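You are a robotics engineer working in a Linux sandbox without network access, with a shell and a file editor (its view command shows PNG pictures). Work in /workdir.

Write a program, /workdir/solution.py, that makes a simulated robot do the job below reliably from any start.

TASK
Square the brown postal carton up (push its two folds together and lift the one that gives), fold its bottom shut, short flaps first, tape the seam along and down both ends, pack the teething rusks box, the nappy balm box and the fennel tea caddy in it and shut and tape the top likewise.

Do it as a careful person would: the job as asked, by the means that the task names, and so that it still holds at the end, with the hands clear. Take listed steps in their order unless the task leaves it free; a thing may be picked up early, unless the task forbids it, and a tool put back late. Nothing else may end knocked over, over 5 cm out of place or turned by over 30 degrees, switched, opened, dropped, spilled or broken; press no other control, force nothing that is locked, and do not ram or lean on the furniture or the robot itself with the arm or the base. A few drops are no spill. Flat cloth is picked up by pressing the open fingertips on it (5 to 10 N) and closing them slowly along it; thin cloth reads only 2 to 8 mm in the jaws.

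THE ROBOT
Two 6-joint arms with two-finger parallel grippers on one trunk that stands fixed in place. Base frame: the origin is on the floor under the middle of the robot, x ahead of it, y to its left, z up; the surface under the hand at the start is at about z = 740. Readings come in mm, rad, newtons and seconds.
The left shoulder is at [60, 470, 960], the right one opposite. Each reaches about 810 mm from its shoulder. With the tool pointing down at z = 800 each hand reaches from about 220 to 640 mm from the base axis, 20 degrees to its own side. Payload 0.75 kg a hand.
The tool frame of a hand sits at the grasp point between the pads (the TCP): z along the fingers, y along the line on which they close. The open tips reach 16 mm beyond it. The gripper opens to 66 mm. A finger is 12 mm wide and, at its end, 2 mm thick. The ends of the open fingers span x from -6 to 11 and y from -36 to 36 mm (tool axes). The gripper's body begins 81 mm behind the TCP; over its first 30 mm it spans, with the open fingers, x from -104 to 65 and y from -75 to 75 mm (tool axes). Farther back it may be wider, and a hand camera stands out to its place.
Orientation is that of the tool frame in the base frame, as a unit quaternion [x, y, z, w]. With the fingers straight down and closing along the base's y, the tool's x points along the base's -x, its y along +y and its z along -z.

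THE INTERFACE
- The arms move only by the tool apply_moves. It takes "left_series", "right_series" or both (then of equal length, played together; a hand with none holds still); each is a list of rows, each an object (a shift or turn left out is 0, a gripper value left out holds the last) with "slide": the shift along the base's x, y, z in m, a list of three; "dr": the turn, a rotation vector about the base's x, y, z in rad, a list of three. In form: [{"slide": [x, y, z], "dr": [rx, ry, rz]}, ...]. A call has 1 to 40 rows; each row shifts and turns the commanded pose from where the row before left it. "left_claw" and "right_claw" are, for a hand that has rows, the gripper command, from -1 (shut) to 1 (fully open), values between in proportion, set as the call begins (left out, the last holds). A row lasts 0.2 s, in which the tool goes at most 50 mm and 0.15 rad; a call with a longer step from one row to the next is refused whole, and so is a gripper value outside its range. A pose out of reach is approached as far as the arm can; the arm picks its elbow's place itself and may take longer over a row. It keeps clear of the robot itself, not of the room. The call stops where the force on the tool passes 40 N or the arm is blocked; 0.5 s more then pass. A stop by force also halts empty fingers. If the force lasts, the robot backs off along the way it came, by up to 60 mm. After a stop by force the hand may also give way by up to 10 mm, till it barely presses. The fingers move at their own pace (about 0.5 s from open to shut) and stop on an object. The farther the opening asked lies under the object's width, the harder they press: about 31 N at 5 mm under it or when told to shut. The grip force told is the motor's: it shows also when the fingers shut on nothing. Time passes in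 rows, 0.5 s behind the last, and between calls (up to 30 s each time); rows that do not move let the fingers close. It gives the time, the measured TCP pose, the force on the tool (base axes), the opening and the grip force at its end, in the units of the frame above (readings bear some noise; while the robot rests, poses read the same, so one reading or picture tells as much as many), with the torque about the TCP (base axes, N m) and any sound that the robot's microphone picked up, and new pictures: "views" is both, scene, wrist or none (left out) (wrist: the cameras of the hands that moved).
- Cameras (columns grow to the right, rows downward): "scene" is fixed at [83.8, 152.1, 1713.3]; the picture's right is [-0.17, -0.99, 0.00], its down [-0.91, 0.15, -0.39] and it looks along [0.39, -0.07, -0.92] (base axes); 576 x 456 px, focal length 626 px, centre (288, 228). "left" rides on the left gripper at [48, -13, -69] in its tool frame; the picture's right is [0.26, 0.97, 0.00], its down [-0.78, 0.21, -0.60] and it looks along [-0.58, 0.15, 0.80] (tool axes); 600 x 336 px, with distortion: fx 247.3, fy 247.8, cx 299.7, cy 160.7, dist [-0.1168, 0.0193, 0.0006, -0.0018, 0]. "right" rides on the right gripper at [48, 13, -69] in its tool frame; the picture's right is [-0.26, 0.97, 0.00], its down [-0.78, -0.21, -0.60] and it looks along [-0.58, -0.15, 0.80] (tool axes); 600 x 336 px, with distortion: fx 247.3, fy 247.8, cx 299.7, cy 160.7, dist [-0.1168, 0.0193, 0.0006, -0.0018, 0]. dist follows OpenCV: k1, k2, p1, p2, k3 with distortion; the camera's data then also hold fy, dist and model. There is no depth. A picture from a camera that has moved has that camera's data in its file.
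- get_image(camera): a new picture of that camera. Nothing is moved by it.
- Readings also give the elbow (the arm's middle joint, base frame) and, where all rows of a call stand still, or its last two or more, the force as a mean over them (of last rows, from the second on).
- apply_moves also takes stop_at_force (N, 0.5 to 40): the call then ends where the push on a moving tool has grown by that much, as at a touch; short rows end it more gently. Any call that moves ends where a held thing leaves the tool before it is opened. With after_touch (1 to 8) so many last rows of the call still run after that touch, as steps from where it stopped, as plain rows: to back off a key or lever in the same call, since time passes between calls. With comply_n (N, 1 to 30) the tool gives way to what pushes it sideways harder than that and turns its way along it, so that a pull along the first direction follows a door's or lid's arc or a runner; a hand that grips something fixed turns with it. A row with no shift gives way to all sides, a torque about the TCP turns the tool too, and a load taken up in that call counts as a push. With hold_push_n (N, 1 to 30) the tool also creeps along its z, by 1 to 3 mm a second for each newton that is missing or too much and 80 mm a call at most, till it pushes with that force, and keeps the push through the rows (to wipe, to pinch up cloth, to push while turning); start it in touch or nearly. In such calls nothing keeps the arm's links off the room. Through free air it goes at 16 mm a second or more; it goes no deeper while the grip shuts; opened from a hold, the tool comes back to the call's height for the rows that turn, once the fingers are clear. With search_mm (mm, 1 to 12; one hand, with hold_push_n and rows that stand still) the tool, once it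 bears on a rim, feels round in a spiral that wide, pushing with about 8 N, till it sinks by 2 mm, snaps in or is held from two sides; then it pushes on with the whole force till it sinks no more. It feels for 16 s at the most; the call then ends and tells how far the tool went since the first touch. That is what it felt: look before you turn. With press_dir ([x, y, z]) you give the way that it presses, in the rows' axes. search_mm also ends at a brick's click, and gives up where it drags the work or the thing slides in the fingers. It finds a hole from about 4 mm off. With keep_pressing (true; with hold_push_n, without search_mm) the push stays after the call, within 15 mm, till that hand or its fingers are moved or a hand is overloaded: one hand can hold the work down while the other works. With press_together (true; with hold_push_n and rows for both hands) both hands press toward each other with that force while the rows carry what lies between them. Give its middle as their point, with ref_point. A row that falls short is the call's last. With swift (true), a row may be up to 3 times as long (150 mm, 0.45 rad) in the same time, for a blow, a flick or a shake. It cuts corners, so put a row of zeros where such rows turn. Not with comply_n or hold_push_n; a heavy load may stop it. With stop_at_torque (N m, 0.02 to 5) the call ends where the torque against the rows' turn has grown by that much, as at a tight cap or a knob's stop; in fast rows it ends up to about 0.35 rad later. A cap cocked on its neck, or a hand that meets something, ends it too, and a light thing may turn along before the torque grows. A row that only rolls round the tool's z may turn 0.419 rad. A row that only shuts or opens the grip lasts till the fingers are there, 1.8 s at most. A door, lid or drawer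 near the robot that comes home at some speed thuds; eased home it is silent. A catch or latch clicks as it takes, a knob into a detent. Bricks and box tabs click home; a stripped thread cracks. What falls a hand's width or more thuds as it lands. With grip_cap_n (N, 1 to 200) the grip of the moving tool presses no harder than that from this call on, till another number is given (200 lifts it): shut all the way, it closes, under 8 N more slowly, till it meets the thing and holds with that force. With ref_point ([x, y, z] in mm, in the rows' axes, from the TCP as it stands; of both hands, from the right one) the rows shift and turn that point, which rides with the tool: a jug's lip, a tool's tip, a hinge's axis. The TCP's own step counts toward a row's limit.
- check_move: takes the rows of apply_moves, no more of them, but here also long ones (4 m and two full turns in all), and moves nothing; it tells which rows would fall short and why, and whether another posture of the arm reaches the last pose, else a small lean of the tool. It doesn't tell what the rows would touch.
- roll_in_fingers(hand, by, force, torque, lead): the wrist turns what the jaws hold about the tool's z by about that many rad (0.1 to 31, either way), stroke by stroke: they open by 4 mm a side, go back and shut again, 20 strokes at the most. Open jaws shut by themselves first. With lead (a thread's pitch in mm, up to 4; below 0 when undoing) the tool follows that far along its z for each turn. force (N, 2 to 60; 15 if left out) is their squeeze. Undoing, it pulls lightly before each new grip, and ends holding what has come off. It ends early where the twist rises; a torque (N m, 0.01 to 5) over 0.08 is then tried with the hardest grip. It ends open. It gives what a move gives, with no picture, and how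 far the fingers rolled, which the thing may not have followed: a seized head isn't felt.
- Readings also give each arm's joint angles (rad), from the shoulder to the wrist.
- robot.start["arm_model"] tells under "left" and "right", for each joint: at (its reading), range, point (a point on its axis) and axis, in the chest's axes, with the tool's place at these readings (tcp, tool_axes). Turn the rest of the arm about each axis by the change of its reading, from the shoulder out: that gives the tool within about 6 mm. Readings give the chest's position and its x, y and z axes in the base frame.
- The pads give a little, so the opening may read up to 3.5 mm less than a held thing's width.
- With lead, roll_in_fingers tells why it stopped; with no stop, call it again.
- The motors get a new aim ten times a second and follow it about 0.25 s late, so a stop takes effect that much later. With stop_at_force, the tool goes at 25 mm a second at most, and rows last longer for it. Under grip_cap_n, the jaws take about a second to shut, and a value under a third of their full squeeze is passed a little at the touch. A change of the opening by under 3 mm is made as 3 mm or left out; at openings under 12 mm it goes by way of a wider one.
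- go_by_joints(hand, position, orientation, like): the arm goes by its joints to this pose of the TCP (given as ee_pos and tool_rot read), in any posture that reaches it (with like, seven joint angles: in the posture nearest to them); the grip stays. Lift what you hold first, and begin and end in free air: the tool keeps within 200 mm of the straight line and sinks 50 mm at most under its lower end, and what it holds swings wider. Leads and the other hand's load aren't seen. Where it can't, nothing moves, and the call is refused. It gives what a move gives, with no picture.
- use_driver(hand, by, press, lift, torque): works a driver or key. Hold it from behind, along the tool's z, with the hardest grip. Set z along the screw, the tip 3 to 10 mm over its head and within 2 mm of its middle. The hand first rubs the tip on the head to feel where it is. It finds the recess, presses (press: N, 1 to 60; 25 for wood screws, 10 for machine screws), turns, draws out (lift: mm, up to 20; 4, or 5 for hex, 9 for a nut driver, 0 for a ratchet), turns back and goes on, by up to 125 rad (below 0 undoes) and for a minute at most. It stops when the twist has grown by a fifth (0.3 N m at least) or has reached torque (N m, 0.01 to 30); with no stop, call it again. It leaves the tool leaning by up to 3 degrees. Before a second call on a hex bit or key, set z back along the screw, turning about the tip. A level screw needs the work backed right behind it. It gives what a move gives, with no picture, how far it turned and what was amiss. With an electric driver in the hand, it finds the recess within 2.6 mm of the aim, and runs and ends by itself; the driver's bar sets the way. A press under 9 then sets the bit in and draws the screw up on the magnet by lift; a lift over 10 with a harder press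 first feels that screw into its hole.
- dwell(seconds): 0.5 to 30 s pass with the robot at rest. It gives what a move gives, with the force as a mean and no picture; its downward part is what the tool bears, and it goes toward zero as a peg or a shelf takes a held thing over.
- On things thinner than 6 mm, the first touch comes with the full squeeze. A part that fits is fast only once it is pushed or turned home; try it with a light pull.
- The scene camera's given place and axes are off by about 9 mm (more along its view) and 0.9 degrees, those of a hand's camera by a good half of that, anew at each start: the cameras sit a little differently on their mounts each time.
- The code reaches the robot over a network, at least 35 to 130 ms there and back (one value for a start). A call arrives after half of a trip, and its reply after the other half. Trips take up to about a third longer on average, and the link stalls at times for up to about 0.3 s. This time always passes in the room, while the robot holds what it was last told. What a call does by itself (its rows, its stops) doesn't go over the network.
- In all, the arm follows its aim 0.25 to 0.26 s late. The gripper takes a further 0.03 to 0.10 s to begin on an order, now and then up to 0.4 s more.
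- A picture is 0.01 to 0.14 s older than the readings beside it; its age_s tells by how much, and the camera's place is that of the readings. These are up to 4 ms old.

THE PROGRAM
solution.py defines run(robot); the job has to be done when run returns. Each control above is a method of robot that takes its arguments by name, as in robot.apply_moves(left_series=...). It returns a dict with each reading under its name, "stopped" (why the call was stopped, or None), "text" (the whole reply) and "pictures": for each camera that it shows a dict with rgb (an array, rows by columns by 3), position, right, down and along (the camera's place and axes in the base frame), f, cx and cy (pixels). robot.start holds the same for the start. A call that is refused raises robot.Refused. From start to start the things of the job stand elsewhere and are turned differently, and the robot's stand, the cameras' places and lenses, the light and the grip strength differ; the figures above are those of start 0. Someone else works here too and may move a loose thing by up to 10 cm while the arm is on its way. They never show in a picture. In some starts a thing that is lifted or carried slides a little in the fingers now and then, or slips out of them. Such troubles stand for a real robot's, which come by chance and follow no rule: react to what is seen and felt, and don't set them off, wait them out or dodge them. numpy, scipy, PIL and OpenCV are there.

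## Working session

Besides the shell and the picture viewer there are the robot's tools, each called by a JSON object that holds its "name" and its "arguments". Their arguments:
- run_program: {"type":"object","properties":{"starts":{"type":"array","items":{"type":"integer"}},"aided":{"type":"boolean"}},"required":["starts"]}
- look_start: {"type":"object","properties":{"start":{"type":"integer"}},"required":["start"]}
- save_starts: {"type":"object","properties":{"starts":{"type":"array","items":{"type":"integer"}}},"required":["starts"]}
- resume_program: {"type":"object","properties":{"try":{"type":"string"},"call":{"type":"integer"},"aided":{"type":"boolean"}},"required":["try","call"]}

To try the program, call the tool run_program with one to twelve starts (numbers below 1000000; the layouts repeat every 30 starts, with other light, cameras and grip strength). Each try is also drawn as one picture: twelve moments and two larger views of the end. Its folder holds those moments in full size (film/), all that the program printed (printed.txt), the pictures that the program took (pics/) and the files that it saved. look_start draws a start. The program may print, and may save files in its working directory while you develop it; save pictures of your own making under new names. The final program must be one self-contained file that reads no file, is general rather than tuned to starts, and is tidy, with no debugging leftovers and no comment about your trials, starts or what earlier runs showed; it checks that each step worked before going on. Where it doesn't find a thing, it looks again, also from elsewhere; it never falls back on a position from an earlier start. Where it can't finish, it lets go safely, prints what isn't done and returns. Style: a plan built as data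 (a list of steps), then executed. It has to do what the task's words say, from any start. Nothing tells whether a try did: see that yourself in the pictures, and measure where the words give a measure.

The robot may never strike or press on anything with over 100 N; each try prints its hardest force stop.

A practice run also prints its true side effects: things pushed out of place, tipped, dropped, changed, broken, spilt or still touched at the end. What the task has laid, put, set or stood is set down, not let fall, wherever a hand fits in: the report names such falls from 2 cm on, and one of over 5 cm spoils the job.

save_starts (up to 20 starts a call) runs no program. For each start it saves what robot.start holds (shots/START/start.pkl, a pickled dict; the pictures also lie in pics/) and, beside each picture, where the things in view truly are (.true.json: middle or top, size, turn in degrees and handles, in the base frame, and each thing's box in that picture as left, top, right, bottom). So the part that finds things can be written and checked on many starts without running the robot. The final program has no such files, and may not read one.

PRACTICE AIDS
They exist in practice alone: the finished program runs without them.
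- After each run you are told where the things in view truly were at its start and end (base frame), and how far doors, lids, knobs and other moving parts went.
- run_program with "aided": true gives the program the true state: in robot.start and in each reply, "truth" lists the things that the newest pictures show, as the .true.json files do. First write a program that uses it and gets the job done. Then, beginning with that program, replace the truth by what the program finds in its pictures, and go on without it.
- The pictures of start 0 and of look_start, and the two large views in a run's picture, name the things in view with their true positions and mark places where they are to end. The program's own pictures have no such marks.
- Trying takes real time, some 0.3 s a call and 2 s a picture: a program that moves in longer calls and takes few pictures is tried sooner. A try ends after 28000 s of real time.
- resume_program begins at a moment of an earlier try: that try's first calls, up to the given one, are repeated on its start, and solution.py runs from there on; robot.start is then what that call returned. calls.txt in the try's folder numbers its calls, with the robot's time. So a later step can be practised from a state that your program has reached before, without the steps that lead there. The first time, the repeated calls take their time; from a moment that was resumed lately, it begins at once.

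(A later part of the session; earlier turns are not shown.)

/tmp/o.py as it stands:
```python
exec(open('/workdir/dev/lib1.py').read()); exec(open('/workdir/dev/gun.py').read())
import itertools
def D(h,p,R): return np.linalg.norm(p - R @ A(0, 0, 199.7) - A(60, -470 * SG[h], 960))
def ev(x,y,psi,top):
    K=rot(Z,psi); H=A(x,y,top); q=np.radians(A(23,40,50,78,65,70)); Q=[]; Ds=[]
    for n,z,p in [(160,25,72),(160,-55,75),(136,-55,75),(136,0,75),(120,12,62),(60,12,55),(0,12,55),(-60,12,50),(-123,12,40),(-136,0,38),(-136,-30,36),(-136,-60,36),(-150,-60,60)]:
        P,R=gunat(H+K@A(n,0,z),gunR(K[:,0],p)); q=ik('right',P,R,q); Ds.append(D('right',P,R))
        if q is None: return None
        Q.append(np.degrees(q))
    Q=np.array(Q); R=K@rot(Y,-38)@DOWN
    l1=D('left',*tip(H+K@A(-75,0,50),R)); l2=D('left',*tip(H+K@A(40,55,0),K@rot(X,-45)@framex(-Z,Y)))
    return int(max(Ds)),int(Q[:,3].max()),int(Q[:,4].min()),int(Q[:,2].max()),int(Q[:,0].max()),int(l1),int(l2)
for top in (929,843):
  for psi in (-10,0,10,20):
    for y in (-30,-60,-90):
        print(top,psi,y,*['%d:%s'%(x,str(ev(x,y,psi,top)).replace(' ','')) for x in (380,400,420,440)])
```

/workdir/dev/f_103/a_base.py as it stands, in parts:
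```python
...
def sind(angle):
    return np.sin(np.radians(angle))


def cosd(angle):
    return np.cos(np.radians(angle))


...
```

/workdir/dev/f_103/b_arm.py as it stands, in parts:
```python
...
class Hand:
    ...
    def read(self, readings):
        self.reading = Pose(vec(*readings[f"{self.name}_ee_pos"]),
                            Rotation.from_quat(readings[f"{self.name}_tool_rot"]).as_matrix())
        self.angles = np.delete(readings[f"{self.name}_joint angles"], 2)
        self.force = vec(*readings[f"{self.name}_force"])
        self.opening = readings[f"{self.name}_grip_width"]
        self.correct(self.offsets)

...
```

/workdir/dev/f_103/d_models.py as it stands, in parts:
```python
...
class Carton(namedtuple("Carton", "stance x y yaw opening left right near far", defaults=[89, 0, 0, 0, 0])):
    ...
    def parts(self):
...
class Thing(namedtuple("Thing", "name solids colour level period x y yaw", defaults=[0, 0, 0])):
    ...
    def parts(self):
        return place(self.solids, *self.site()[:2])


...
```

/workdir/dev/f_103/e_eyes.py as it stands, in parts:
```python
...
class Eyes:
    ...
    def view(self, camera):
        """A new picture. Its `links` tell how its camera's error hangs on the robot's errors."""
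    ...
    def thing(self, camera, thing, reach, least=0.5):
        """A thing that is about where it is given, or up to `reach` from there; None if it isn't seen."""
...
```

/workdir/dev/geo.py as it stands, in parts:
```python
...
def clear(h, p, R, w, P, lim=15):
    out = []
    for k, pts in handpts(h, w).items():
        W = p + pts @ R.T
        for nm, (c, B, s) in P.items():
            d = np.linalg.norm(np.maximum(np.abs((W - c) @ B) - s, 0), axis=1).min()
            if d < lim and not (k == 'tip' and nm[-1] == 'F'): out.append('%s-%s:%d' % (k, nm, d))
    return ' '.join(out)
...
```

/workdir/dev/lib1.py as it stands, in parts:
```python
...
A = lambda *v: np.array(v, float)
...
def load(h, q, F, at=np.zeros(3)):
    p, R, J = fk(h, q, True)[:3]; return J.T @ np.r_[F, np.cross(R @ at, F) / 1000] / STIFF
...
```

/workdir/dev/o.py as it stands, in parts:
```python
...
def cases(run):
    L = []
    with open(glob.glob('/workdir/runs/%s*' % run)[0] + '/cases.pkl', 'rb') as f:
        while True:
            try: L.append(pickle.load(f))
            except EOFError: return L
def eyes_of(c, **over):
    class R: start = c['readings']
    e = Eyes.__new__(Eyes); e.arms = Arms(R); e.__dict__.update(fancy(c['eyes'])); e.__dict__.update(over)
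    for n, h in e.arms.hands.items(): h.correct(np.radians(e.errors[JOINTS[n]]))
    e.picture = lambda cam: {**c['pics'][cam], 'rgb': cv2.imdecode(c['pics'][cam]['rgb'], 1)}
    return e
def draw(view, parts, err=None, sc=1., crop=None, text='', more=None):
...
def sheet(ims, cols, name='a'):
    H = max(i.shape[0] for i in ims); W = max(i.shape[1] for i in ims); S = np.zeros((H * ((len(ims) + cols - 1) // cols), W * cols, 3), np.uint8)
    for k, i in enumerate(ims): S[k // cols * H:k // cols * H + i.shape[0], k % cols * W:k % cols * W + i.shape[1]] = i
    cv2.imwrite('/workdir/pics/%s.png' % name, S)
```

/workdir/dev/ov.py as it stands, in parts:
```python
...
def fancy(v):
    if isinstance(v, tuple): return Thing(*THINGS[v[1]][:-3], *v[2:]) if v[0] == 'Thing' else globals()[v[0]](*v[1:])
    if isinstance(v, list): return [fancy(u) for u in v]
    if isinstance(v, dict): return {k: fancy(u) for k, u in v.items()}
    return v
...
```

```bash
cd /workdir && cat dev/ov.py; cat dev/o.py; sed -n 1,104p dev/f/d_models.py
```

```text
# ================================================================ DEV OVERLAY
import pickle, os, time, traceback
np.set_printoptions(precision=1, suppress=True, linewidth=200)
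def log(*a):
    with open('log.txt', 'a') as f: f.write(' '.join(' '.join(str(x) for x in a).split()).replace('[ ', '[') + '\n')
def I(v): return np.round(v).astype(int)
class Rec:
    def __init__(s, robot):
        s.r = robot; s.start = s.last = robot.start; s.Refused = robot.Refused; s.n = CFG.get('call', 0); s.T = {}; s.pics = {}
    def __getattr__(s, name):
        def call(**kw):
            r = getattr(s.r, name)(**kw); s.n += 1
            if name == 'get_image':
                s.pics.update(r['pictures']); s.T.update({t['name'].replace('brown postal carton', 'c'): t for t in r.get('truth', [])})
            else:
                s.last = r; s.T = {}; s.pics = {}
                if r['stopped']: log(s.n, 'STOP', r['stopped'][:90])
                if r.get('heard') and 'rip' not in r['heard']: log(s.n, 'HEARD', r['heard'])
            return r
        return call
def true_carton(T, like):
    P, Q, D, E = [], [], [], []; th = np.nan; fl = np.full(8, np.nan)
    for k, sg in (('c left wall', 0), ('c right wall', 0), ('c back wall', 1)):
        if k in T: th = 180 - T[k]['now'] if sg else T[k]['now']
    if np.isnan(th): th = 2 if like.opening < 6 else 88
    d = vec(cosd(th), 0, sind(th)); mid = dict(front=-86.75 * d, back=86.75 * d, left=-121.75 * X, right=121.75 * X); ax = dict(front=-X, back=X, left=d, right=-d)
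    if th < 12 and 'c' in T: return Carton('lying', *T['c']['centre'][:2], T['c']['yaw'], th)
    for k, t in T.items():
        w = k.split()
        if k == 'c': P.append(mid['front']); Q.append(t['centre'])
        elif w[0] == 'c' and w[-1] == 'wall': P.append(mid[w[1]]); Q.append(t['centre'])
        elif w[0] == 'c' and w[-1] == 'flap':
            e = 1 if w[2] == 'top' else -1; fl[list(mid).index(w[1]) + 2 + 2 * e] = t['now']
            P.append(mid[w[1]] + e * Y * (47 if w[1] in ('left', 'right') else 50.5)); Q.append(t['pivot']); D.append(-e * ax[w[1]] * 60); E.append(vec(*t['axis']) * 60)
    if len(P) < 2 or not D: return None
    P, Q = np.array(P), np.array(Q); R = Rotation.align_vectors(np.r_[Q - Q.mean(0), E], np.r_[P - P.mean(0), D])[0].as_matrix(); G = Q.mean(0) - R @ P.mean(0)
    k = np.argmax(np.abs(R[2]))
    if k == 2:
        if 'c' in T: return Carton('lying', *T['c']['centre'][:2], T['c']['yaw'], th)
        return Carton('lying', *(G - 86.75 * R @ d)[:2], heading(R[:, 0]), th)
    if k == 0: st = 'on end'; up = R[:, 1]; n = R[:, 0] * np.sign(R[2, 0]); yaw = heading(-up)
    else:
        st = 'upright' if R[2, 1] > 0 else 'inverted'; up = R[:, 1] * np.sign(R[2, 1]); n = R[:, 0] * np.sign(R[:, 0] @ rot(Z, like.yaw)[:, 0]); yaw = heading(n)
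    f = fl[4:] if up @ R[:, 1] > 0 else fl[:4]
    return Carton(st, G[0], G[1], yaw, th if up @ R[:, 1] > 0 else 180 - th, *(f[:2] if np.cross(n, up) @ R[:, 2] > 0 else f[1::-1]), *(f[2:] if n @ R[:, 0] > 0 else f[:1:-1]))
def true_thing(T, thing):
    t = [t for k, t in T.items() if thing.name in k]
    if t: return thing._replace(x=t[0]['centre'][0], y=t[0]['centre'][1], yaw=thing.yaw + (wrap(t[0]['yaw'] - thing.yaw, thing.period) if thing.period else 0))
def true_gun(T, pose):
    g = T.get('red tape gun'); Rk = pose.axes @ GUN_GRIP.axes.T
    if not g: return None
    c = vec(*g['centre']); d = vec(*g['handles'][0]) - c; z = unit(Rk[:, 2] * vec(1, 1, 0) + 1e-6 * X) * sind(g['tilt']) + Z * cosd(g['tilt'])
    return Pose(c, Rotation.align_vectors([d, z * 60], [vec(-93.7, -17.5, 0), Z * 60])[0].as_matrix())
THINGS = {t.name: t for t in (RUSKS, BALM, CADDY, GUN)}
def plain(v):
    if isinstance(v, Thing): return ('Thing', v.name, *v[-3:])
    if isinstance(v, (Carton, Pose, Load)): return (type(v).__name__, *v)
    if isinstance(v, (list, tuple)): return [plain(u) for u in v]
    if isinstance(v, dict): return {k: plain(u) for k, u in v.items()}
    return v
def fancy(v):
    if isinstance(v, tuple): return Thing(*THINGS[v[1]][:-3], *v[2:]) if v[0] == 'Thing' else globals()[v[0]](*v[1:])
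    if isinstance(v, list): return [fancy(u) for u in v]
    if isinstance(v, dict): return {k: fancy(u) for k, u in v.items()}
    return v
def eye_state(e): return plain({k: v for k, v in e.__dict__.items() if k not in ('robot', 'arms', 'finger_views')})
def dump(e, kind, args, state):
    r = e.robot
    if not CFG.get('dump', 1): return
    pics = {c: {**p, 'rgb': cv2.imencode('.png', p['rgb'])[1]} for c, p in r.pics.items()}
    with open('cases.pkl', 'ab') as f: pickle.dump(dict(kind=kind, n=r.n, step=CFG.get('now'), args=plain(args), eyes=state, pics=pics, T=r.T, readings={k: v for k, v in r.last.items() if k not in ('pictures', 'text', 'truth', 'arm_model')}), f)
def fmt(c): return '%s %s' % (c.stance, I(np.nan_to_num(vec(*c[1:]), nan=999))) if c else 'None'
_carton, _thing, _held = Eyes.carton, Eyes.thing, getattr(Eyes, 'held_gun', None)
def e_carton(e, expected, cameras):
    st = eye_state(e); t0 = time.process_time(); err = None
    try: c = _carton(e, expected, cameras)
    except Trouble as x: c, err = None, x
    t = true_carton(e.robot.T, c or expected[0]); dump(e, 'carton', (expected, list(cameras)), st)
    log(e.robot.n, 'carton', len(cameras) + 1, fmt(t or c), *(('err', np.nan_to_num(vec(*c[1:4]) - vec(*t[1:4])), I(np.nan_to_num(vec(*c[4:]) - vec(*t[4:])))) if c and t else ('' if c else 'UNSEEN',)), '%.1fs' % (time.process_time() - t0))
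    if 'c' in CFG['truth'] and t: return Carton(t.stance, *np.where(np.isnan(t[1:]), expected[0][1:], t[1:]))
    if err: raise err
    return c
def e_thing(e, camera, thing, reach, **kw):
    st = eye_state(e); c = _thing(e, camera, thing, reach, **kw); t = true_thing(e.robot.T, thing); dump(e, 'thing', (camera, thing, reach), st)
    log(e.robot.n, thing.name[:8], I((t or c)[-3:]) if t or c else '', *(('err', vec(*c[-3:]) - vec(*t[-3:])) if c and t else ('' if c else 'UNSEEN',)))
    return t if 't' in CFG['truth'] else c
def e_held(e, *args):
    st = eye_state(e)
    try: r = _held(e, *args)
    finally: dump(e, 'held', args, st)
    t = true_gun(e.robot.T, e.arms.right.pose); CFG['gun'] = (r[0], t)
    return (t, *r[1:]) if 'g' in CFG['truth'] and t else r
Eyes.carton, Eyes.thing, Eyes.held_gun = e_carton, e_thing, e_held
_col = Eyes.colour_at
def e_col(e, camera, colour, *groups):
    st = eye_state(e); r = _col(e, camera, colour, *groups); dump(e, 'colour', (camera, colour, groups), st)
    if len(r) == 1: log(e.robot.n, 'COLOUR', colour, 'median %.2f' % np.nanmedian(r[0]), (r[0] < .7).sum(), 'of', np.isfinite(r[0]).sum())
    else: log(e.robot.n, 'COLOUR tape', I(np.nan_to_num(100 * (np.minimum(r[1], r[2]) - np.fmin(r[0], r[3])), nan=999)))
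    return r
Eyes.colour_at = e_col
_span = Squaring.span
def s_span(s):
    v = _span(s); log(s.arms.robot.n, 'span %.1f' % v); return v
Squaring.span = s_span
_tgo = Taping.go
def t_go(s, *W, **kw):
    r = _tgo(s, *W, **kw); c, t = CFG['gun']; R = s.arms.robot; site = s.site(); loc = lambda g: site.axes.T @ (g.position + g.axes @ ROLLER - site.position); w = W[-1]
    tc = true_carton(R.T, s.job.carton); pit = lambda g: np.degrees(np.arctan2(-g.axes[2, 0], g.axes[:, 0] @ site.axes[:, 0])); est = loc(c)
    if tc and t: site = moved(tc.site(), 5.25 * Z)
    log(R.n, 'T', I(w[:3]), w[3] if len(w) > 3 else '', '>', *((I(loc(t)), 'p%.0f' % pit(t), 'e', I(est - loc(t))) if t else (I(est), 'p%.0f' % pit(c))), 'M%.1f' % R.last['right_ft_torque'][1], 'w%.0f' % s.arms.right.opening, 'D%d' % np.linalg.norm(forward('right', s.arms.right.joints).wrist - shoulder('right')), R.last.get('heard') or '')
    return r
Taping.go = t_go
LIM = vec([-3.05, 3.05], [-1.81, 1.22], [0.035, 3.1], [-3.05, 3.05], [-1.83, 2.19], [-3.05, 3.05])
_aims = Hand.aims
def h_aims(h, poses):
    q = h.joints
    for p in [h.goal] + poses:
        q1 = inverse(h.name, p, q)
        if (q1 < LIM[:, 0]).any() or (q1 > LIM[:, 1]).any() or np.abs(q1 - q).max() > .6 or q1[2] < .3: log('!! joints', h.name, I(p.position), I(np.degrees(q)), I(np.degrees(q1))); break
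        q = q1
    return _aims(h, poses)
Hand.aims = h_aims
_go = Arms.go
def a_go(a, *args, **kw):
    if CFG.get('boom') and a.robot.n >= CFG['boom']: CFG['boom'] = None; CFG['boomed'] = 8; raise Trouble('injected')
    _go(a, *args, **kw)
    if CFG.get('snap') and (CFG.get('boomed', 0) > 0 or 1 < CFG['snap'] <= a.robot.n):
        CFG['boomed'] = CFG.get('boomed', 0) - 1; a.robot.get_image(camera='scene'); log(a.robot.n, 'snap', fmt(true_carton(a.robot.T, Carton('lying', 0, 0, 0))), I(a.left.tip), I(a.right.tip))
    with open('moves.txt', 'a') as f:
        for n, h in a.hands.items():
            if n in kw: f.write(' '.join(('%d %s %s e%s %.1f F%s w%.1f' % (a.robot.n, n[0], I(h.tip), h.pose.position - h.goal.position, np.degrees(np.linalg.norm(to_rotvec(h.pose.axes @ h.goal.axes.T))), I(h.force), h.opening)).split()).replace('[ ', '[') + '\n')
Arms.go = a_go
_job = Job.__init__
def j_init(job, robot):
    if 'state' not in CFG: return _job(job, robot)
    S = pickle.loads(CFG['state'])
    if 'left_ee_pos' not in robot.start: robot.start = robot.last = {**robot.start, **S['readings']}
    _job(job, robot)
    job.__dict__.update(fancy(S['job'])); job.eyes.__dict__.update(fancy(S['eyes']))
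    for n, h in job.arms.hands.items(): h.__dict__.update(fancy(S[n]))
Job.__init__ = j_init
def logged(i, step):
    def action(job, *a):
        r = job.arms.robot; CFG['now'] = step.action.__name__
        S = dict(job=plain({k: v for k, v in job.__dict__.items() if k not in ('arms', 'eyes', 'put_back', 'carried', 'mishaps')}), eyes=eye_state(job.eyes), readings={k: v for k, v in r.last.items() if k not in ('pictures', 'text', 'truth', 'arm_model')}, **{n: plain(h.__dict__) for n, h in job.arms.hands.items()})
        with open('steps.pkl', 'ab') as f: pickle.dump((r.n, i, pickle.dumps(S)), f)
        log('=====', i, step.action.__name__, 'call', r.n, 't%d' % r.last['time_s'])
        if i > CFG.get('until', 99): raise SystemError('until')
        F = CFG.setdefault('faults', next((k[1] for k in CFG.get('fault', []) if np.linalg.norm(np.r_[r.start['left_ee_pos'], r.start['right_ee_pos']] - k[0]) < 3), CFG.get('everywhere', {})))
        CFG['boom'] = r.n + F.pop(i) if i in F else None
        try: return step.action(job, *a)
        except Trouble as x:
            log('TROUBLE', x); CFG['boom'] = None
            if CFG.get('halt'): raise SystemError('halt')
            raise
    return step._replace(action=action)
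PLAN[:] = [logged(i, s) if i >= CFG.get('first', 0) else s._replace(action=lambda *a: None, place=None) for i, s in enumerate(PLAN)]
_check = check
def check(condition, complaint):
    j = CFG.get('job')
    if j:
        with open('checks.txt', 'a') as f: f.write('%s|%s|%d|%s\n' % (CFG.get('now'), complaint, bool(condition), ' '.join('%.1f' % v for v in [np.linalg.norm(h.miss()) for h in j.arms.hands.values()] + [h.opening for h in j.arms.hands.values()] + list(j.carton[4:]))))
    _check(condition, complaint)
_job2 = Job.__init__
def j_init2(job, robot): _job2(job, robot); CFG['job'] = job
Job.__init__ = j_init2
_run = run
def run(robot):
    try: _run(Rec(robot)); log('===== END')
    except Exception as x: log('FAILED', repr(x), [(f.name, f.lineno) for f in traceback.extract_tb(x.__traceback__)[-4:]])
# offline replay of recorded looks
import glob, sys, os
CFG = dict(truth='', dump=0)
for f in sorted(glob.glob('/workdir/dev/f/*.py')) + ['/workdir/dev/ov.py']: exec(compile(open(f).read(), f, 'exec'))
Eyes.carton, Eyes.thing, Hand.aims, Eyes.colour_at = _carton, _thing, _aims, _col
if _held: Eyes.held_gun = _held
def cases(run):
    L = []
    with open(glob.glob('/workdir/runs/%s*' % run)[0] + '/cases.pkl', 'rb') as f:
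        while True:
            try: L.append(pickle.load(f))
            except EOFError: return L
def eyes_of(c, **over):
    class R: start = c['readings']
    e = Eyes.__new__(Eyes); e.arms = Arms(R); e.__dict__.update(fancy(c['eyes'])); e.__dict__.update(over)
    for n, h in e.arms.hands.items(): h.correct(np.radians(e.errors[JOINTS[n]]))
    e.picture = lambda cam: {**c['pics'][cam], 'rgb': cv2.imdecode(c['pics'][cam]['rgb'], 1)}
    return e
def draw(view, parts, err=None, sc=1., crop=None, text='', more=None):
    im = cv2.resize(view.rgb[..., ::-1], None, fx=sc, fy=sc, interpolation=cv2.INTER_CUBIC if sc > 1 else cv2.INTER_AREA); px = np.zeros((0, 2))
    for P, colr in ((more, (0, 0, 255)), (parts, None)):
        if not P: continue
        ends, share, n, col = outline(view, P, err, 3)
        px = (view.project(points_on(P, ends, share), err) + .5) * sc - .5
        for p, e in zip(px, col): cv2.circle(im, tuple(np.round(p * 16).astype(int).tolist()), 8, colr or ((0, 255, 0) if e else (255, 255, 0)), -1, cv2.LINE_AA, 4)
    if crop:
        c = np.clip((px.max(0) + px.min(0)) / 2 if len(px) else 0 * view.size, vec(*crop) / 2, vec(*im.shape[1::-1]) - vec(*crop) / 2).astype(int); im = im[c[1] - crop[1] // 2:c[1] + crop[1] // 2, c[0] - crop[0] // 2:c[0] + crop[0] // 2].copy()
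    cv2.putText(im, str(text), (3, 12), 0, .45, (0, 255, 255), 1); return im
def sheet(ims, cols, name='a'):
    H = max(i.shape[0] for i in ims); W = max(i.shape[1] for i in ims); S = np.zeros((H * ((len(ims) + cols - 1) // cols), W * cols, 3), np.uint8)
    for k, i in enumerate(ims): S[k // cols * H:k // cols * H + i.shape[0], k % cols * W:k % cols * W + i.shape[1]] = i
    cv2.imwrite('/workdir/pics/%s.png' % name, S)
# ---------------------------------------------------------------- what the things look like

def fingers(opening, first, last, margin=0.0, colour="dark"):
    """Both fingers in the tool's axes, from `first` to `last` mm behind their tips."""
    def section(side, back):
        inner, outer = opening / 2 - 0.15 + 0.06 * back, opening / 2 + 1.25 + 0.4 * back
        return rectangle((-1.4 - 0.28 * back - margin, 8.5 + 0.217 * back + margin),
                         (side * (inner - margin), side * (outer + margin)))
    return [Solid(section(side, last), 16 - last, 16 - first, colour, section(side, first)) for side in (1, -1)]


# Half the carton's length and width between the middles of its walls, half its walls' heights, and its flaps' length.
LONG, WIDE, LONG_WALL, SHORT_WALL, FLAP = 121.75, 86.75, 50.5, 47.0, 86.0
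LONG_PANELS = (block((-120, 120), (-LONG_WALL, LONG_WALL), (0, 3.5), "kraft"),
               block((-119, 119), (0, FLAP), (-1.75, 1.75), "kraft"), LONG_WALL)
SHORT_PANELS = (block((-85, 85), (-SHORT_WALL, SHORT_WALL), (0, 3.5), "kraft"),
                block((-82, 82), (0, FLAP), (-1.75, 1.75), "kraft"), SHORT_WALL)


# For each way that the carton rests: the height of its middle (lying: of its lower wall), its axes, and the angles of
# the flaps at the end that isn't being worked on.
STANCES = {
    "lying": (3.8, np.eye(3), (0, 0, 0, 0)),
    "inverted": (136.5, rot(X, 90), (0, 0, 0, 0)),
    "on end": (123.5, rot(Y, -90) @ rot(X, 90), (90, 90, 92, 92)),
    "upright": (52.25, rot(X, 90), (90, 90, 92, 92)),
}


class Carton(namedtuple("Carton", "stance x y yaw opening left right near far", defaults=[89, 0, 0, 0, 0])):
    """`opening` is the angle between the walls (2 flat, 90 square). The last four are the angles by which the long
    (left, right) and the short (near, far) flaps of the end that is being worked on are folded in."""

    def frame(self):
        """At the middle: x along a long wall, y along the folds, z across."""
        height, tilt, _ = STANCES[self.stance]
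        axes = rot(Z, self.yaw) @ tilt
        rise = 85 * axes @ vec(cosd(self.opening), 0, sind(self.opening)) if self.stance == "lying" else 0
        return Pose(vec(self.x, self.y, TABLE + height) + rise, axes)

    def site(self):
        """The frame to work in. Lying: on the table under the lower wall. Standing: x along the seam, y to its left,
        z up from the hinges of the upper short flaps."""
        if self.stance == "lying":
            return Pose(vec(self.x, self.y, TABLE), rot(Z, self.yaw))
        return within(self.frame(), Pose(SHORT_WALL * Y, rot(X, -90)))

    def parts(self):
        middle, axes, _ = self.frame()
        slant = vec(cosd(self.opening), 0, sind(self.opening))
        across = np.cross(Y, slant)
        walls = ((LONG_PANELS, -85 * slant, -Z), (LONG_PANELS, 85 * slant, Z),
                 (SHORT_PANELS, -120 * X, -across), (SHORT_PANELS, 120 * X, across))
        parts = []
        for ((wall, flap, height), centre, out), *angles in zip(walls, STANCES[self.stance][2], self[-4:]):
            parts.append(Part(middle + axes @ centre, axes @ axes_zy(out, Y), wall))
            for end, angle in zip((-Y, Y), angles):
                turned = axes_zy(out * cosd(angle) + end * sind(angle), end * cosd(angle) - out * sind(angle))
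                parts.append(Part(middle + axes @ (centre + 1.75 * out + height * end), axes @ turned, flap))
        return parts


class Thing(namedtuple("Thing", "name solids colour level period x y yaw", defaults=[0, 0, 0])):
    """Something to pick up. It is found by `colour`, has its origin at the height `level`, and looks the same
    again after a turn by `period` (0: by any angle)."""

    def site(self):
        return Pose(vec(self.x, self.y, self.level), rot(Z, self.yaw))

    def parts(self):
        return place(self.solids, *self.site()[:2])


RUSKS = Thing("teething rusks box", [block((-52.5, 52.5), (-23, 23), (0, 69.5)),
                                     block((-52.5, 52.5), (-23, 23), (69.5, 70), "yellow")],
              "yellow", 744, 180, yaw=-90)
BALM = Thing("nappy balm box", [block((-55, 55), (-20, 20), (0, 32), "blue"),
                                block((-55, 55), (-20, -8), (32, 34), "blue"),
                                block((-55, 55), (-8, 20), (32, 34))], "blue", 744, 180, yaw=-90)
CADDY = Thing("fennel tea caddy", [drum(0, 0, 26.5, (0, 66), "green"),
                                   drum(0, 0, 26.5, (66, 72))], "green", 744, 0, yaw=-90)

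# The tape gun's axes: x from the handle to the nose, y from the roller's side to the roll's, z along the roll.
GUN = Thing("tape gun", [bar((-153.5, -24.3), (-28.2, -7.6), (-16.5, 16.5), 5, "red"),
                         drum(34, 9.4, 53, (-23.9, 24.3), "orange"), drum(34, 9.4, 36.5, (-24.2, 24.6), "red"),
                         drum(141.5, -51, 11.8, (-25, 23.2), "dark"),
                         Solid([(-32, -31), (65, -39), (70, 25), (-32, 25)], -28.5, -26, ""),
                         Solid([(65, -39), (146, -56), (151, -42), (70, 25)], -28.5, -26, "")], "red", 769, 360)
GUN_GRIP = Pose(vec(-44, -17.5, 2), rot(Y, -12) @ DOWN)

HAND_BODY = [block((-38, 26), (-80, 80), (-112, -76), "robot"), block((-40, 32), (-42, 42), (-235, -105), "robot"),
             block((20, 74), (-30, 30), (-104, -66), "robot"), block((-110, -35), (-28, 28), (-165, -82), "robot")]
ARM_LINK = block((-45, 45), (-45, 45), (-40, 340), "robot")


def arm_parts(hand):
    """Rough, generous shapes of an arm: what lies behind them can't be seen."""
    arm = forward(hand.name, hand.joints)
    parts = place(HAND_BODY + fingers(hand.opening, -2, 92, 4, "robot"), arm.position, arm.axes)
    for first, last in ((shoulder(hand.name), arm.elbow), (arm.elbow, arm.wrist)):
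        parts.append(Part(first, axes_zy(last - first, np.cross(Z, last - first)), ARM_LINK))
    return parts
```

```bash
cd /workdir && python3 - <<'E'
import pickle, numpy as np
L = pickle.load(open('dev/aud_c.pkl','rb'))
for nm in ('fennel t','tape gun','nappy ba','teething'):
    print(nm)
    for run in sorted({l['run'] for l in L}):
        g=[l for l in L if l['run']==run and l['name']==nm]
        print(' ',run[9:], ' | '.join('%d %.2f e%s'%(l['n'],l['found'], np.round(np.array(l['est'][2:],float)-np.array(l['true'][2:],float),0).astype(int) if l['true'] else '') for l in g))
E
```

```text
fennel t
  139 380 0.87 e[7 4 0] | 383 0.84 e[4 4 0] | 385 0.83 e[3 5 0] | 387 0.67 e[3 4 0]
  147 365 0.89 e[3 0 0] | 368 0.80 e[-1  0  0] | 370 0.71 e[-1 -2  0] | 372 0.61 e[-2 -1  0]
  148 362 0.87 e[6 1 0] | 365 0.84 e[2 0 0] | 367 0.80 e[1 0 0] | 369 0.41 e[1 0 0]
  149 367 0.88 e[6 2 0] | 370 0.80 e[3 2 0] | 372 0.65 e[1 2 0] | 374 0.62 e[1 2 0]
  150 365 0.88 e[ 6 -2  0] | 368 0.80 e[ 5 -1  0] | 370 0.71 e[3 0 0] | 372 0.71 e[ 3 -1  0]
  151 365 0.91 e[ 4 -3  0] | 368 0.80 e[ 3 -3  0] | 370 0.64 e[ 2 -2  0] | 372 0.67 e[ 2 -3  0]
tape gun
  139 155 0.72 e[12  2  1] | 158 0.76 e[9 2 1] | 160 0.70 e[7 3 1] | 162 0.67 e[7 3 1]
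  147 147 0.88 e[-4 -1  0] | 150 0.77 e[-5 -1  0] | 152 0.66 e[-7 -1  0] | 154 0.64 e[-6 -1  0]
  148 148 0.85 e[3 0 0] | 151 0.69 e[2 1 0] | 153 0.61 e[1 2 1] | 155 0.58 e[2 1 0]
  149 153 0.86 e[1 0 0] | 156 0.71 e[-1 -1  0] | 158 0.62 e[-2  0  0] | 160 0.59 e[-2 -1  0]
  150 151 0.87 e[2 0 0] | 154 0.70 e[ 0 -1 -1] | 156 0.69 e[-2 -1  0] | 158 0.54 e[-2 -1 -1]
  151 150 0.93 e[1 0 0] | 153 0.84 e[ 0 -1  0] | 155 0.73 e[-1 -2  0] | 157 0.74 e[-1 -1  0]
nappy ba
  139 344 0.96 e[6 3 1] | 347 1.00 e[4 2 1] | 349 1.00 e[3 1 0] | 351 0.97 e[4 1 0] | 355 0.92 e[6 3 1] | 358 1.00 e[4 2 1] | 360 1.00 e[4 0 1] | 362 1.00 e[3 1 1]
  147 340 1.00 e[1 0 0] | 343 1.00 e[-1 -1  0] | 345 1.00 e[-2 -2  0] | 347 1.00 e[-2 -1  0]
  148 337 1.00 e[3 0 1] | 340 1.00 e[ 2 -1  1] | 342 1.00 e[ 1 -2  1] | 344 1.00 e[ 1 -1  1]
  149 342 0.98 e[4 3 0] | 345 1.00 e[2 1 0] | 347 1.00 e[ 1 -1  0] | 349 1.00 e[1 0 0]
  150 340 1.00 e[ 5 -2  0] | 343 1.00 e[ 5 -1  0] | 345 1.00 e[ 4 -2  0] | 347 1.00 e[ 3 -2  0]
  151 340 0.91 e[ 3 -3  0] | 343 1.00 e[ 3 -4  0] | 345 1.00 e[ 3 -4  0] | 347 1.00 e[ 2 -4  0]
teething
  139 319 1.00 e[5 4 0] | 322 0.98 e[3 3 1] | 324 0.91 e[3 3 0] | 326 1.00 e[3 0 1]
  147 315 1.00 e[1 1 0] | 318 1.00 e[-3 -1  0] | 320 0.99 e[-2  0  0] | 322 1.00 e[-2 -3  0]
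  148 312 1.00 e[4 2 1] | 315 1.00 e[1 0 1] | 317 1.00 e[1 1 1] | 319 1.00 e[ 1 -2  1]
  149 317 1.00 e[ 4  4 -1] | 320 1.00 e[0 2 0] | 322 0.98 e[1 2 0] | 324 1.00 e[1 0 0]
  150 315 1.00 e[ 5 -1  0] | 318 1.00 e[4 0 0] | 320 1.00 e[3 1 0] | 322 1.00 e[ 4 -2  0]
  151 315 1.00 e[ 3 -3 -1] | 318 1.00 e[ 3 -4  0] | 320 0.99 e[ 3 -4  0] | 322 0.99 e[ 3 -5 -1]
```

```bash
cd /workdir && python3 - <<'E'
exec(open('/workdir/dev/o.py').read())
ims=[]
for run,n in (('107_start148',369),('107_start147',372),('107_start150',158),('107_start148',155)):
    C=[c for c in cases(run) if c['n']==n][0]
    e=eyes_of(C); A=fancy(C['args'])
    t=e.thing(*A,least=0.2); v=e.view(A[0])
    ims.append(draw(v,t.parts(),text=run))
sheet(ims,2)
E
```

```text
(no output)
```

View /workdir/pics/a.png

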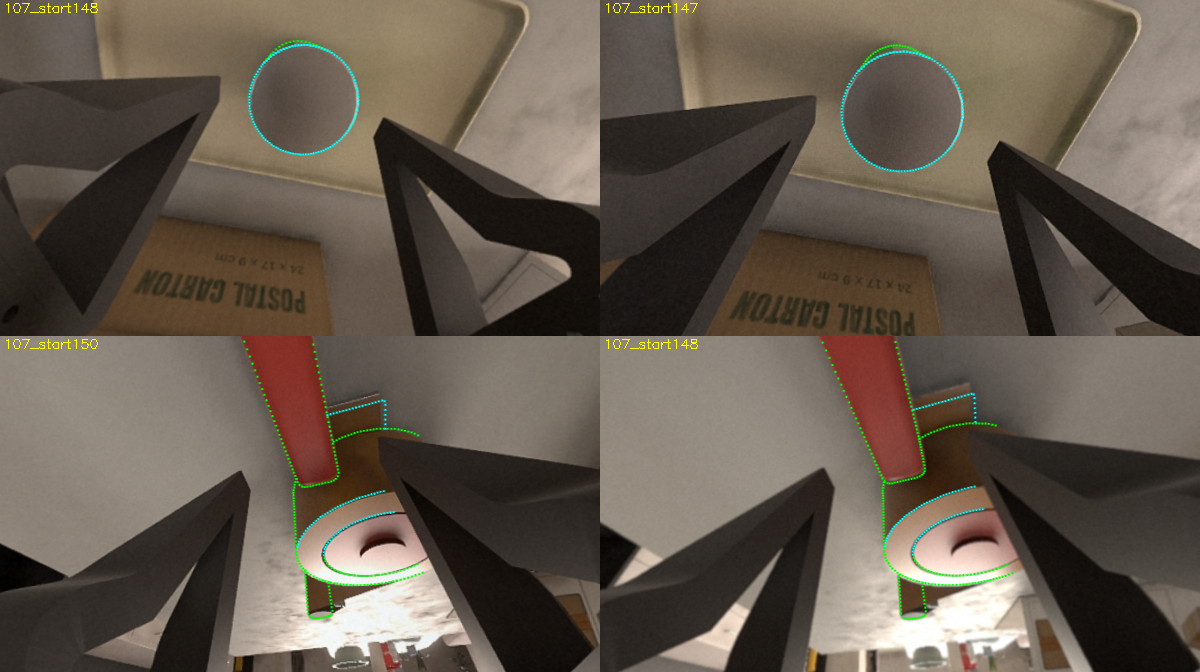

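```bash
cd /workdir && python3 - <<'E'
exec(open('/workdir/dev/o.py').read())
REC=[]
_fit=fit
def fit(v,m,g,c,s=None):
    f=_fit(v,m,g,c,s); REC.append(f); return f
rng=np.random.default_rng(0)
for run,n in (('107_start148',369),('107_start147',372),('107_start149',374),('107_start139',387),('107_start150',158),('107_start148',155)):
    C=[c for c in cases(run) if c['n']==n][0]
    out=[]
    for d in (15,30,45,70,100):
      for a in (0,90,180,270):
        e=eyes_of(C); A=fancy(C['args']); g=A[1]._replace(x=A[1].x+d*cosd(a),y=A[1].y+d*sind(a)); REC.clear()
        t=e.thing(A[0],g,110,least=0.0)
        b=max(REC,key=lambda f:f.score)
        ok=np.hypot(t.x-A[1].x,t.y-A[1].y)<5
        if not ok: out.append('%d/%d: d%.0f f%.2f'%(d,a,np.hypot(t.x-g.x,t.y-g.y),b.found[0]))
    print(run,A[1].name,out)
E
```

```text
107_start148 fennel tea caddy ['30/90: d152 f0.00', '30/180: d7 f0.09', '30/270: d35 f0.07', '45/0: d89 f0.00', '45/90: d152 f0.00', '45/270: d35 f0.00', '70/0: d58 f0.00', '70/90: d26 f0.18', '70/180: d32 f0.12', '70/270: d52 f0.07', '100/0: d19 f0.00', '100/90: d23 f0.00', '100/180: d22 f0.00', '100/270: d60 f0.04']
107_start147 fennel tea caddy ['30/0: d101 f0.00', '30/90: d152 f0.00', '30/180: d9 f0.07', '30/270: d29 f0.00', '45/0: d84 f0.00', '45/90: d152 f0.00', '45/270: d31 f0.00', '70/0: d55 f0.00', '70/90: d111 f0.00', '70/180: d33 f0.20', '70/270: d26 f0.00', '100/0: d3 f0.00', '100/90: d20 f0.00', '100/180: d22 f0.00', '100/270: d66 f0.00']
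107_start149 fennel tea caddy ['30/90: d152 f0.00', '30/180: d5 f0.08', '45/90: d152 f0.00', '70/90: d22 f0.25', '70/180: d28 f0.06', '70/270: d25 f0.00', '100/0: d57 f0.09', '100/90: d0 f0.00', '100/180: d67 f0.22', '100/270: d62 f0.00']
107_start139 fennel tea caddy ['30/90: d152 f0.00', '30/270: d52 f0.00', '45/0: d53 f0.00', '45/90: d152 f0.00', '45/270: d51 f0.00', '70/0: d2 f0.09', '70/90: d0 f0.00', '70/180: d30 f0.12', '70/270: d54 f0.00', '100/0: d14 f0.00', '100/90: d0 f0.00', '100/180: d21 f0.00', '100/270: d5 f0.00']
107_start150 tape gun ['30/90: d46 f0.12', '30/180: d112 f0.54', '30/270: d118 f0.08', '45/0: d3 f0.30', '45/180: d113 f0.61', '45/270: d119 f0.09', '70/0: d72 f0.15', '70/180: d116 f1.00', '70/270: d144 f0.08', '100/0: d90 f0.04', '100/180: d105 f0.84', '100/270: d18 f0.00']
107_start148 tape gun ['30/90: d12 f0.19', '30/180: d120 f0.60', '45/0: d8 f0.32', '45/180: d122 f0.71', '45/270: d124 f0.05', '70/0: d74 f0.11', '70/180: d121 f1.00', '70/270: d101 f0.38', '100/0: d105 f0.14', '100/180: d98 f1.00', '100/270: d20 f0.12']
```

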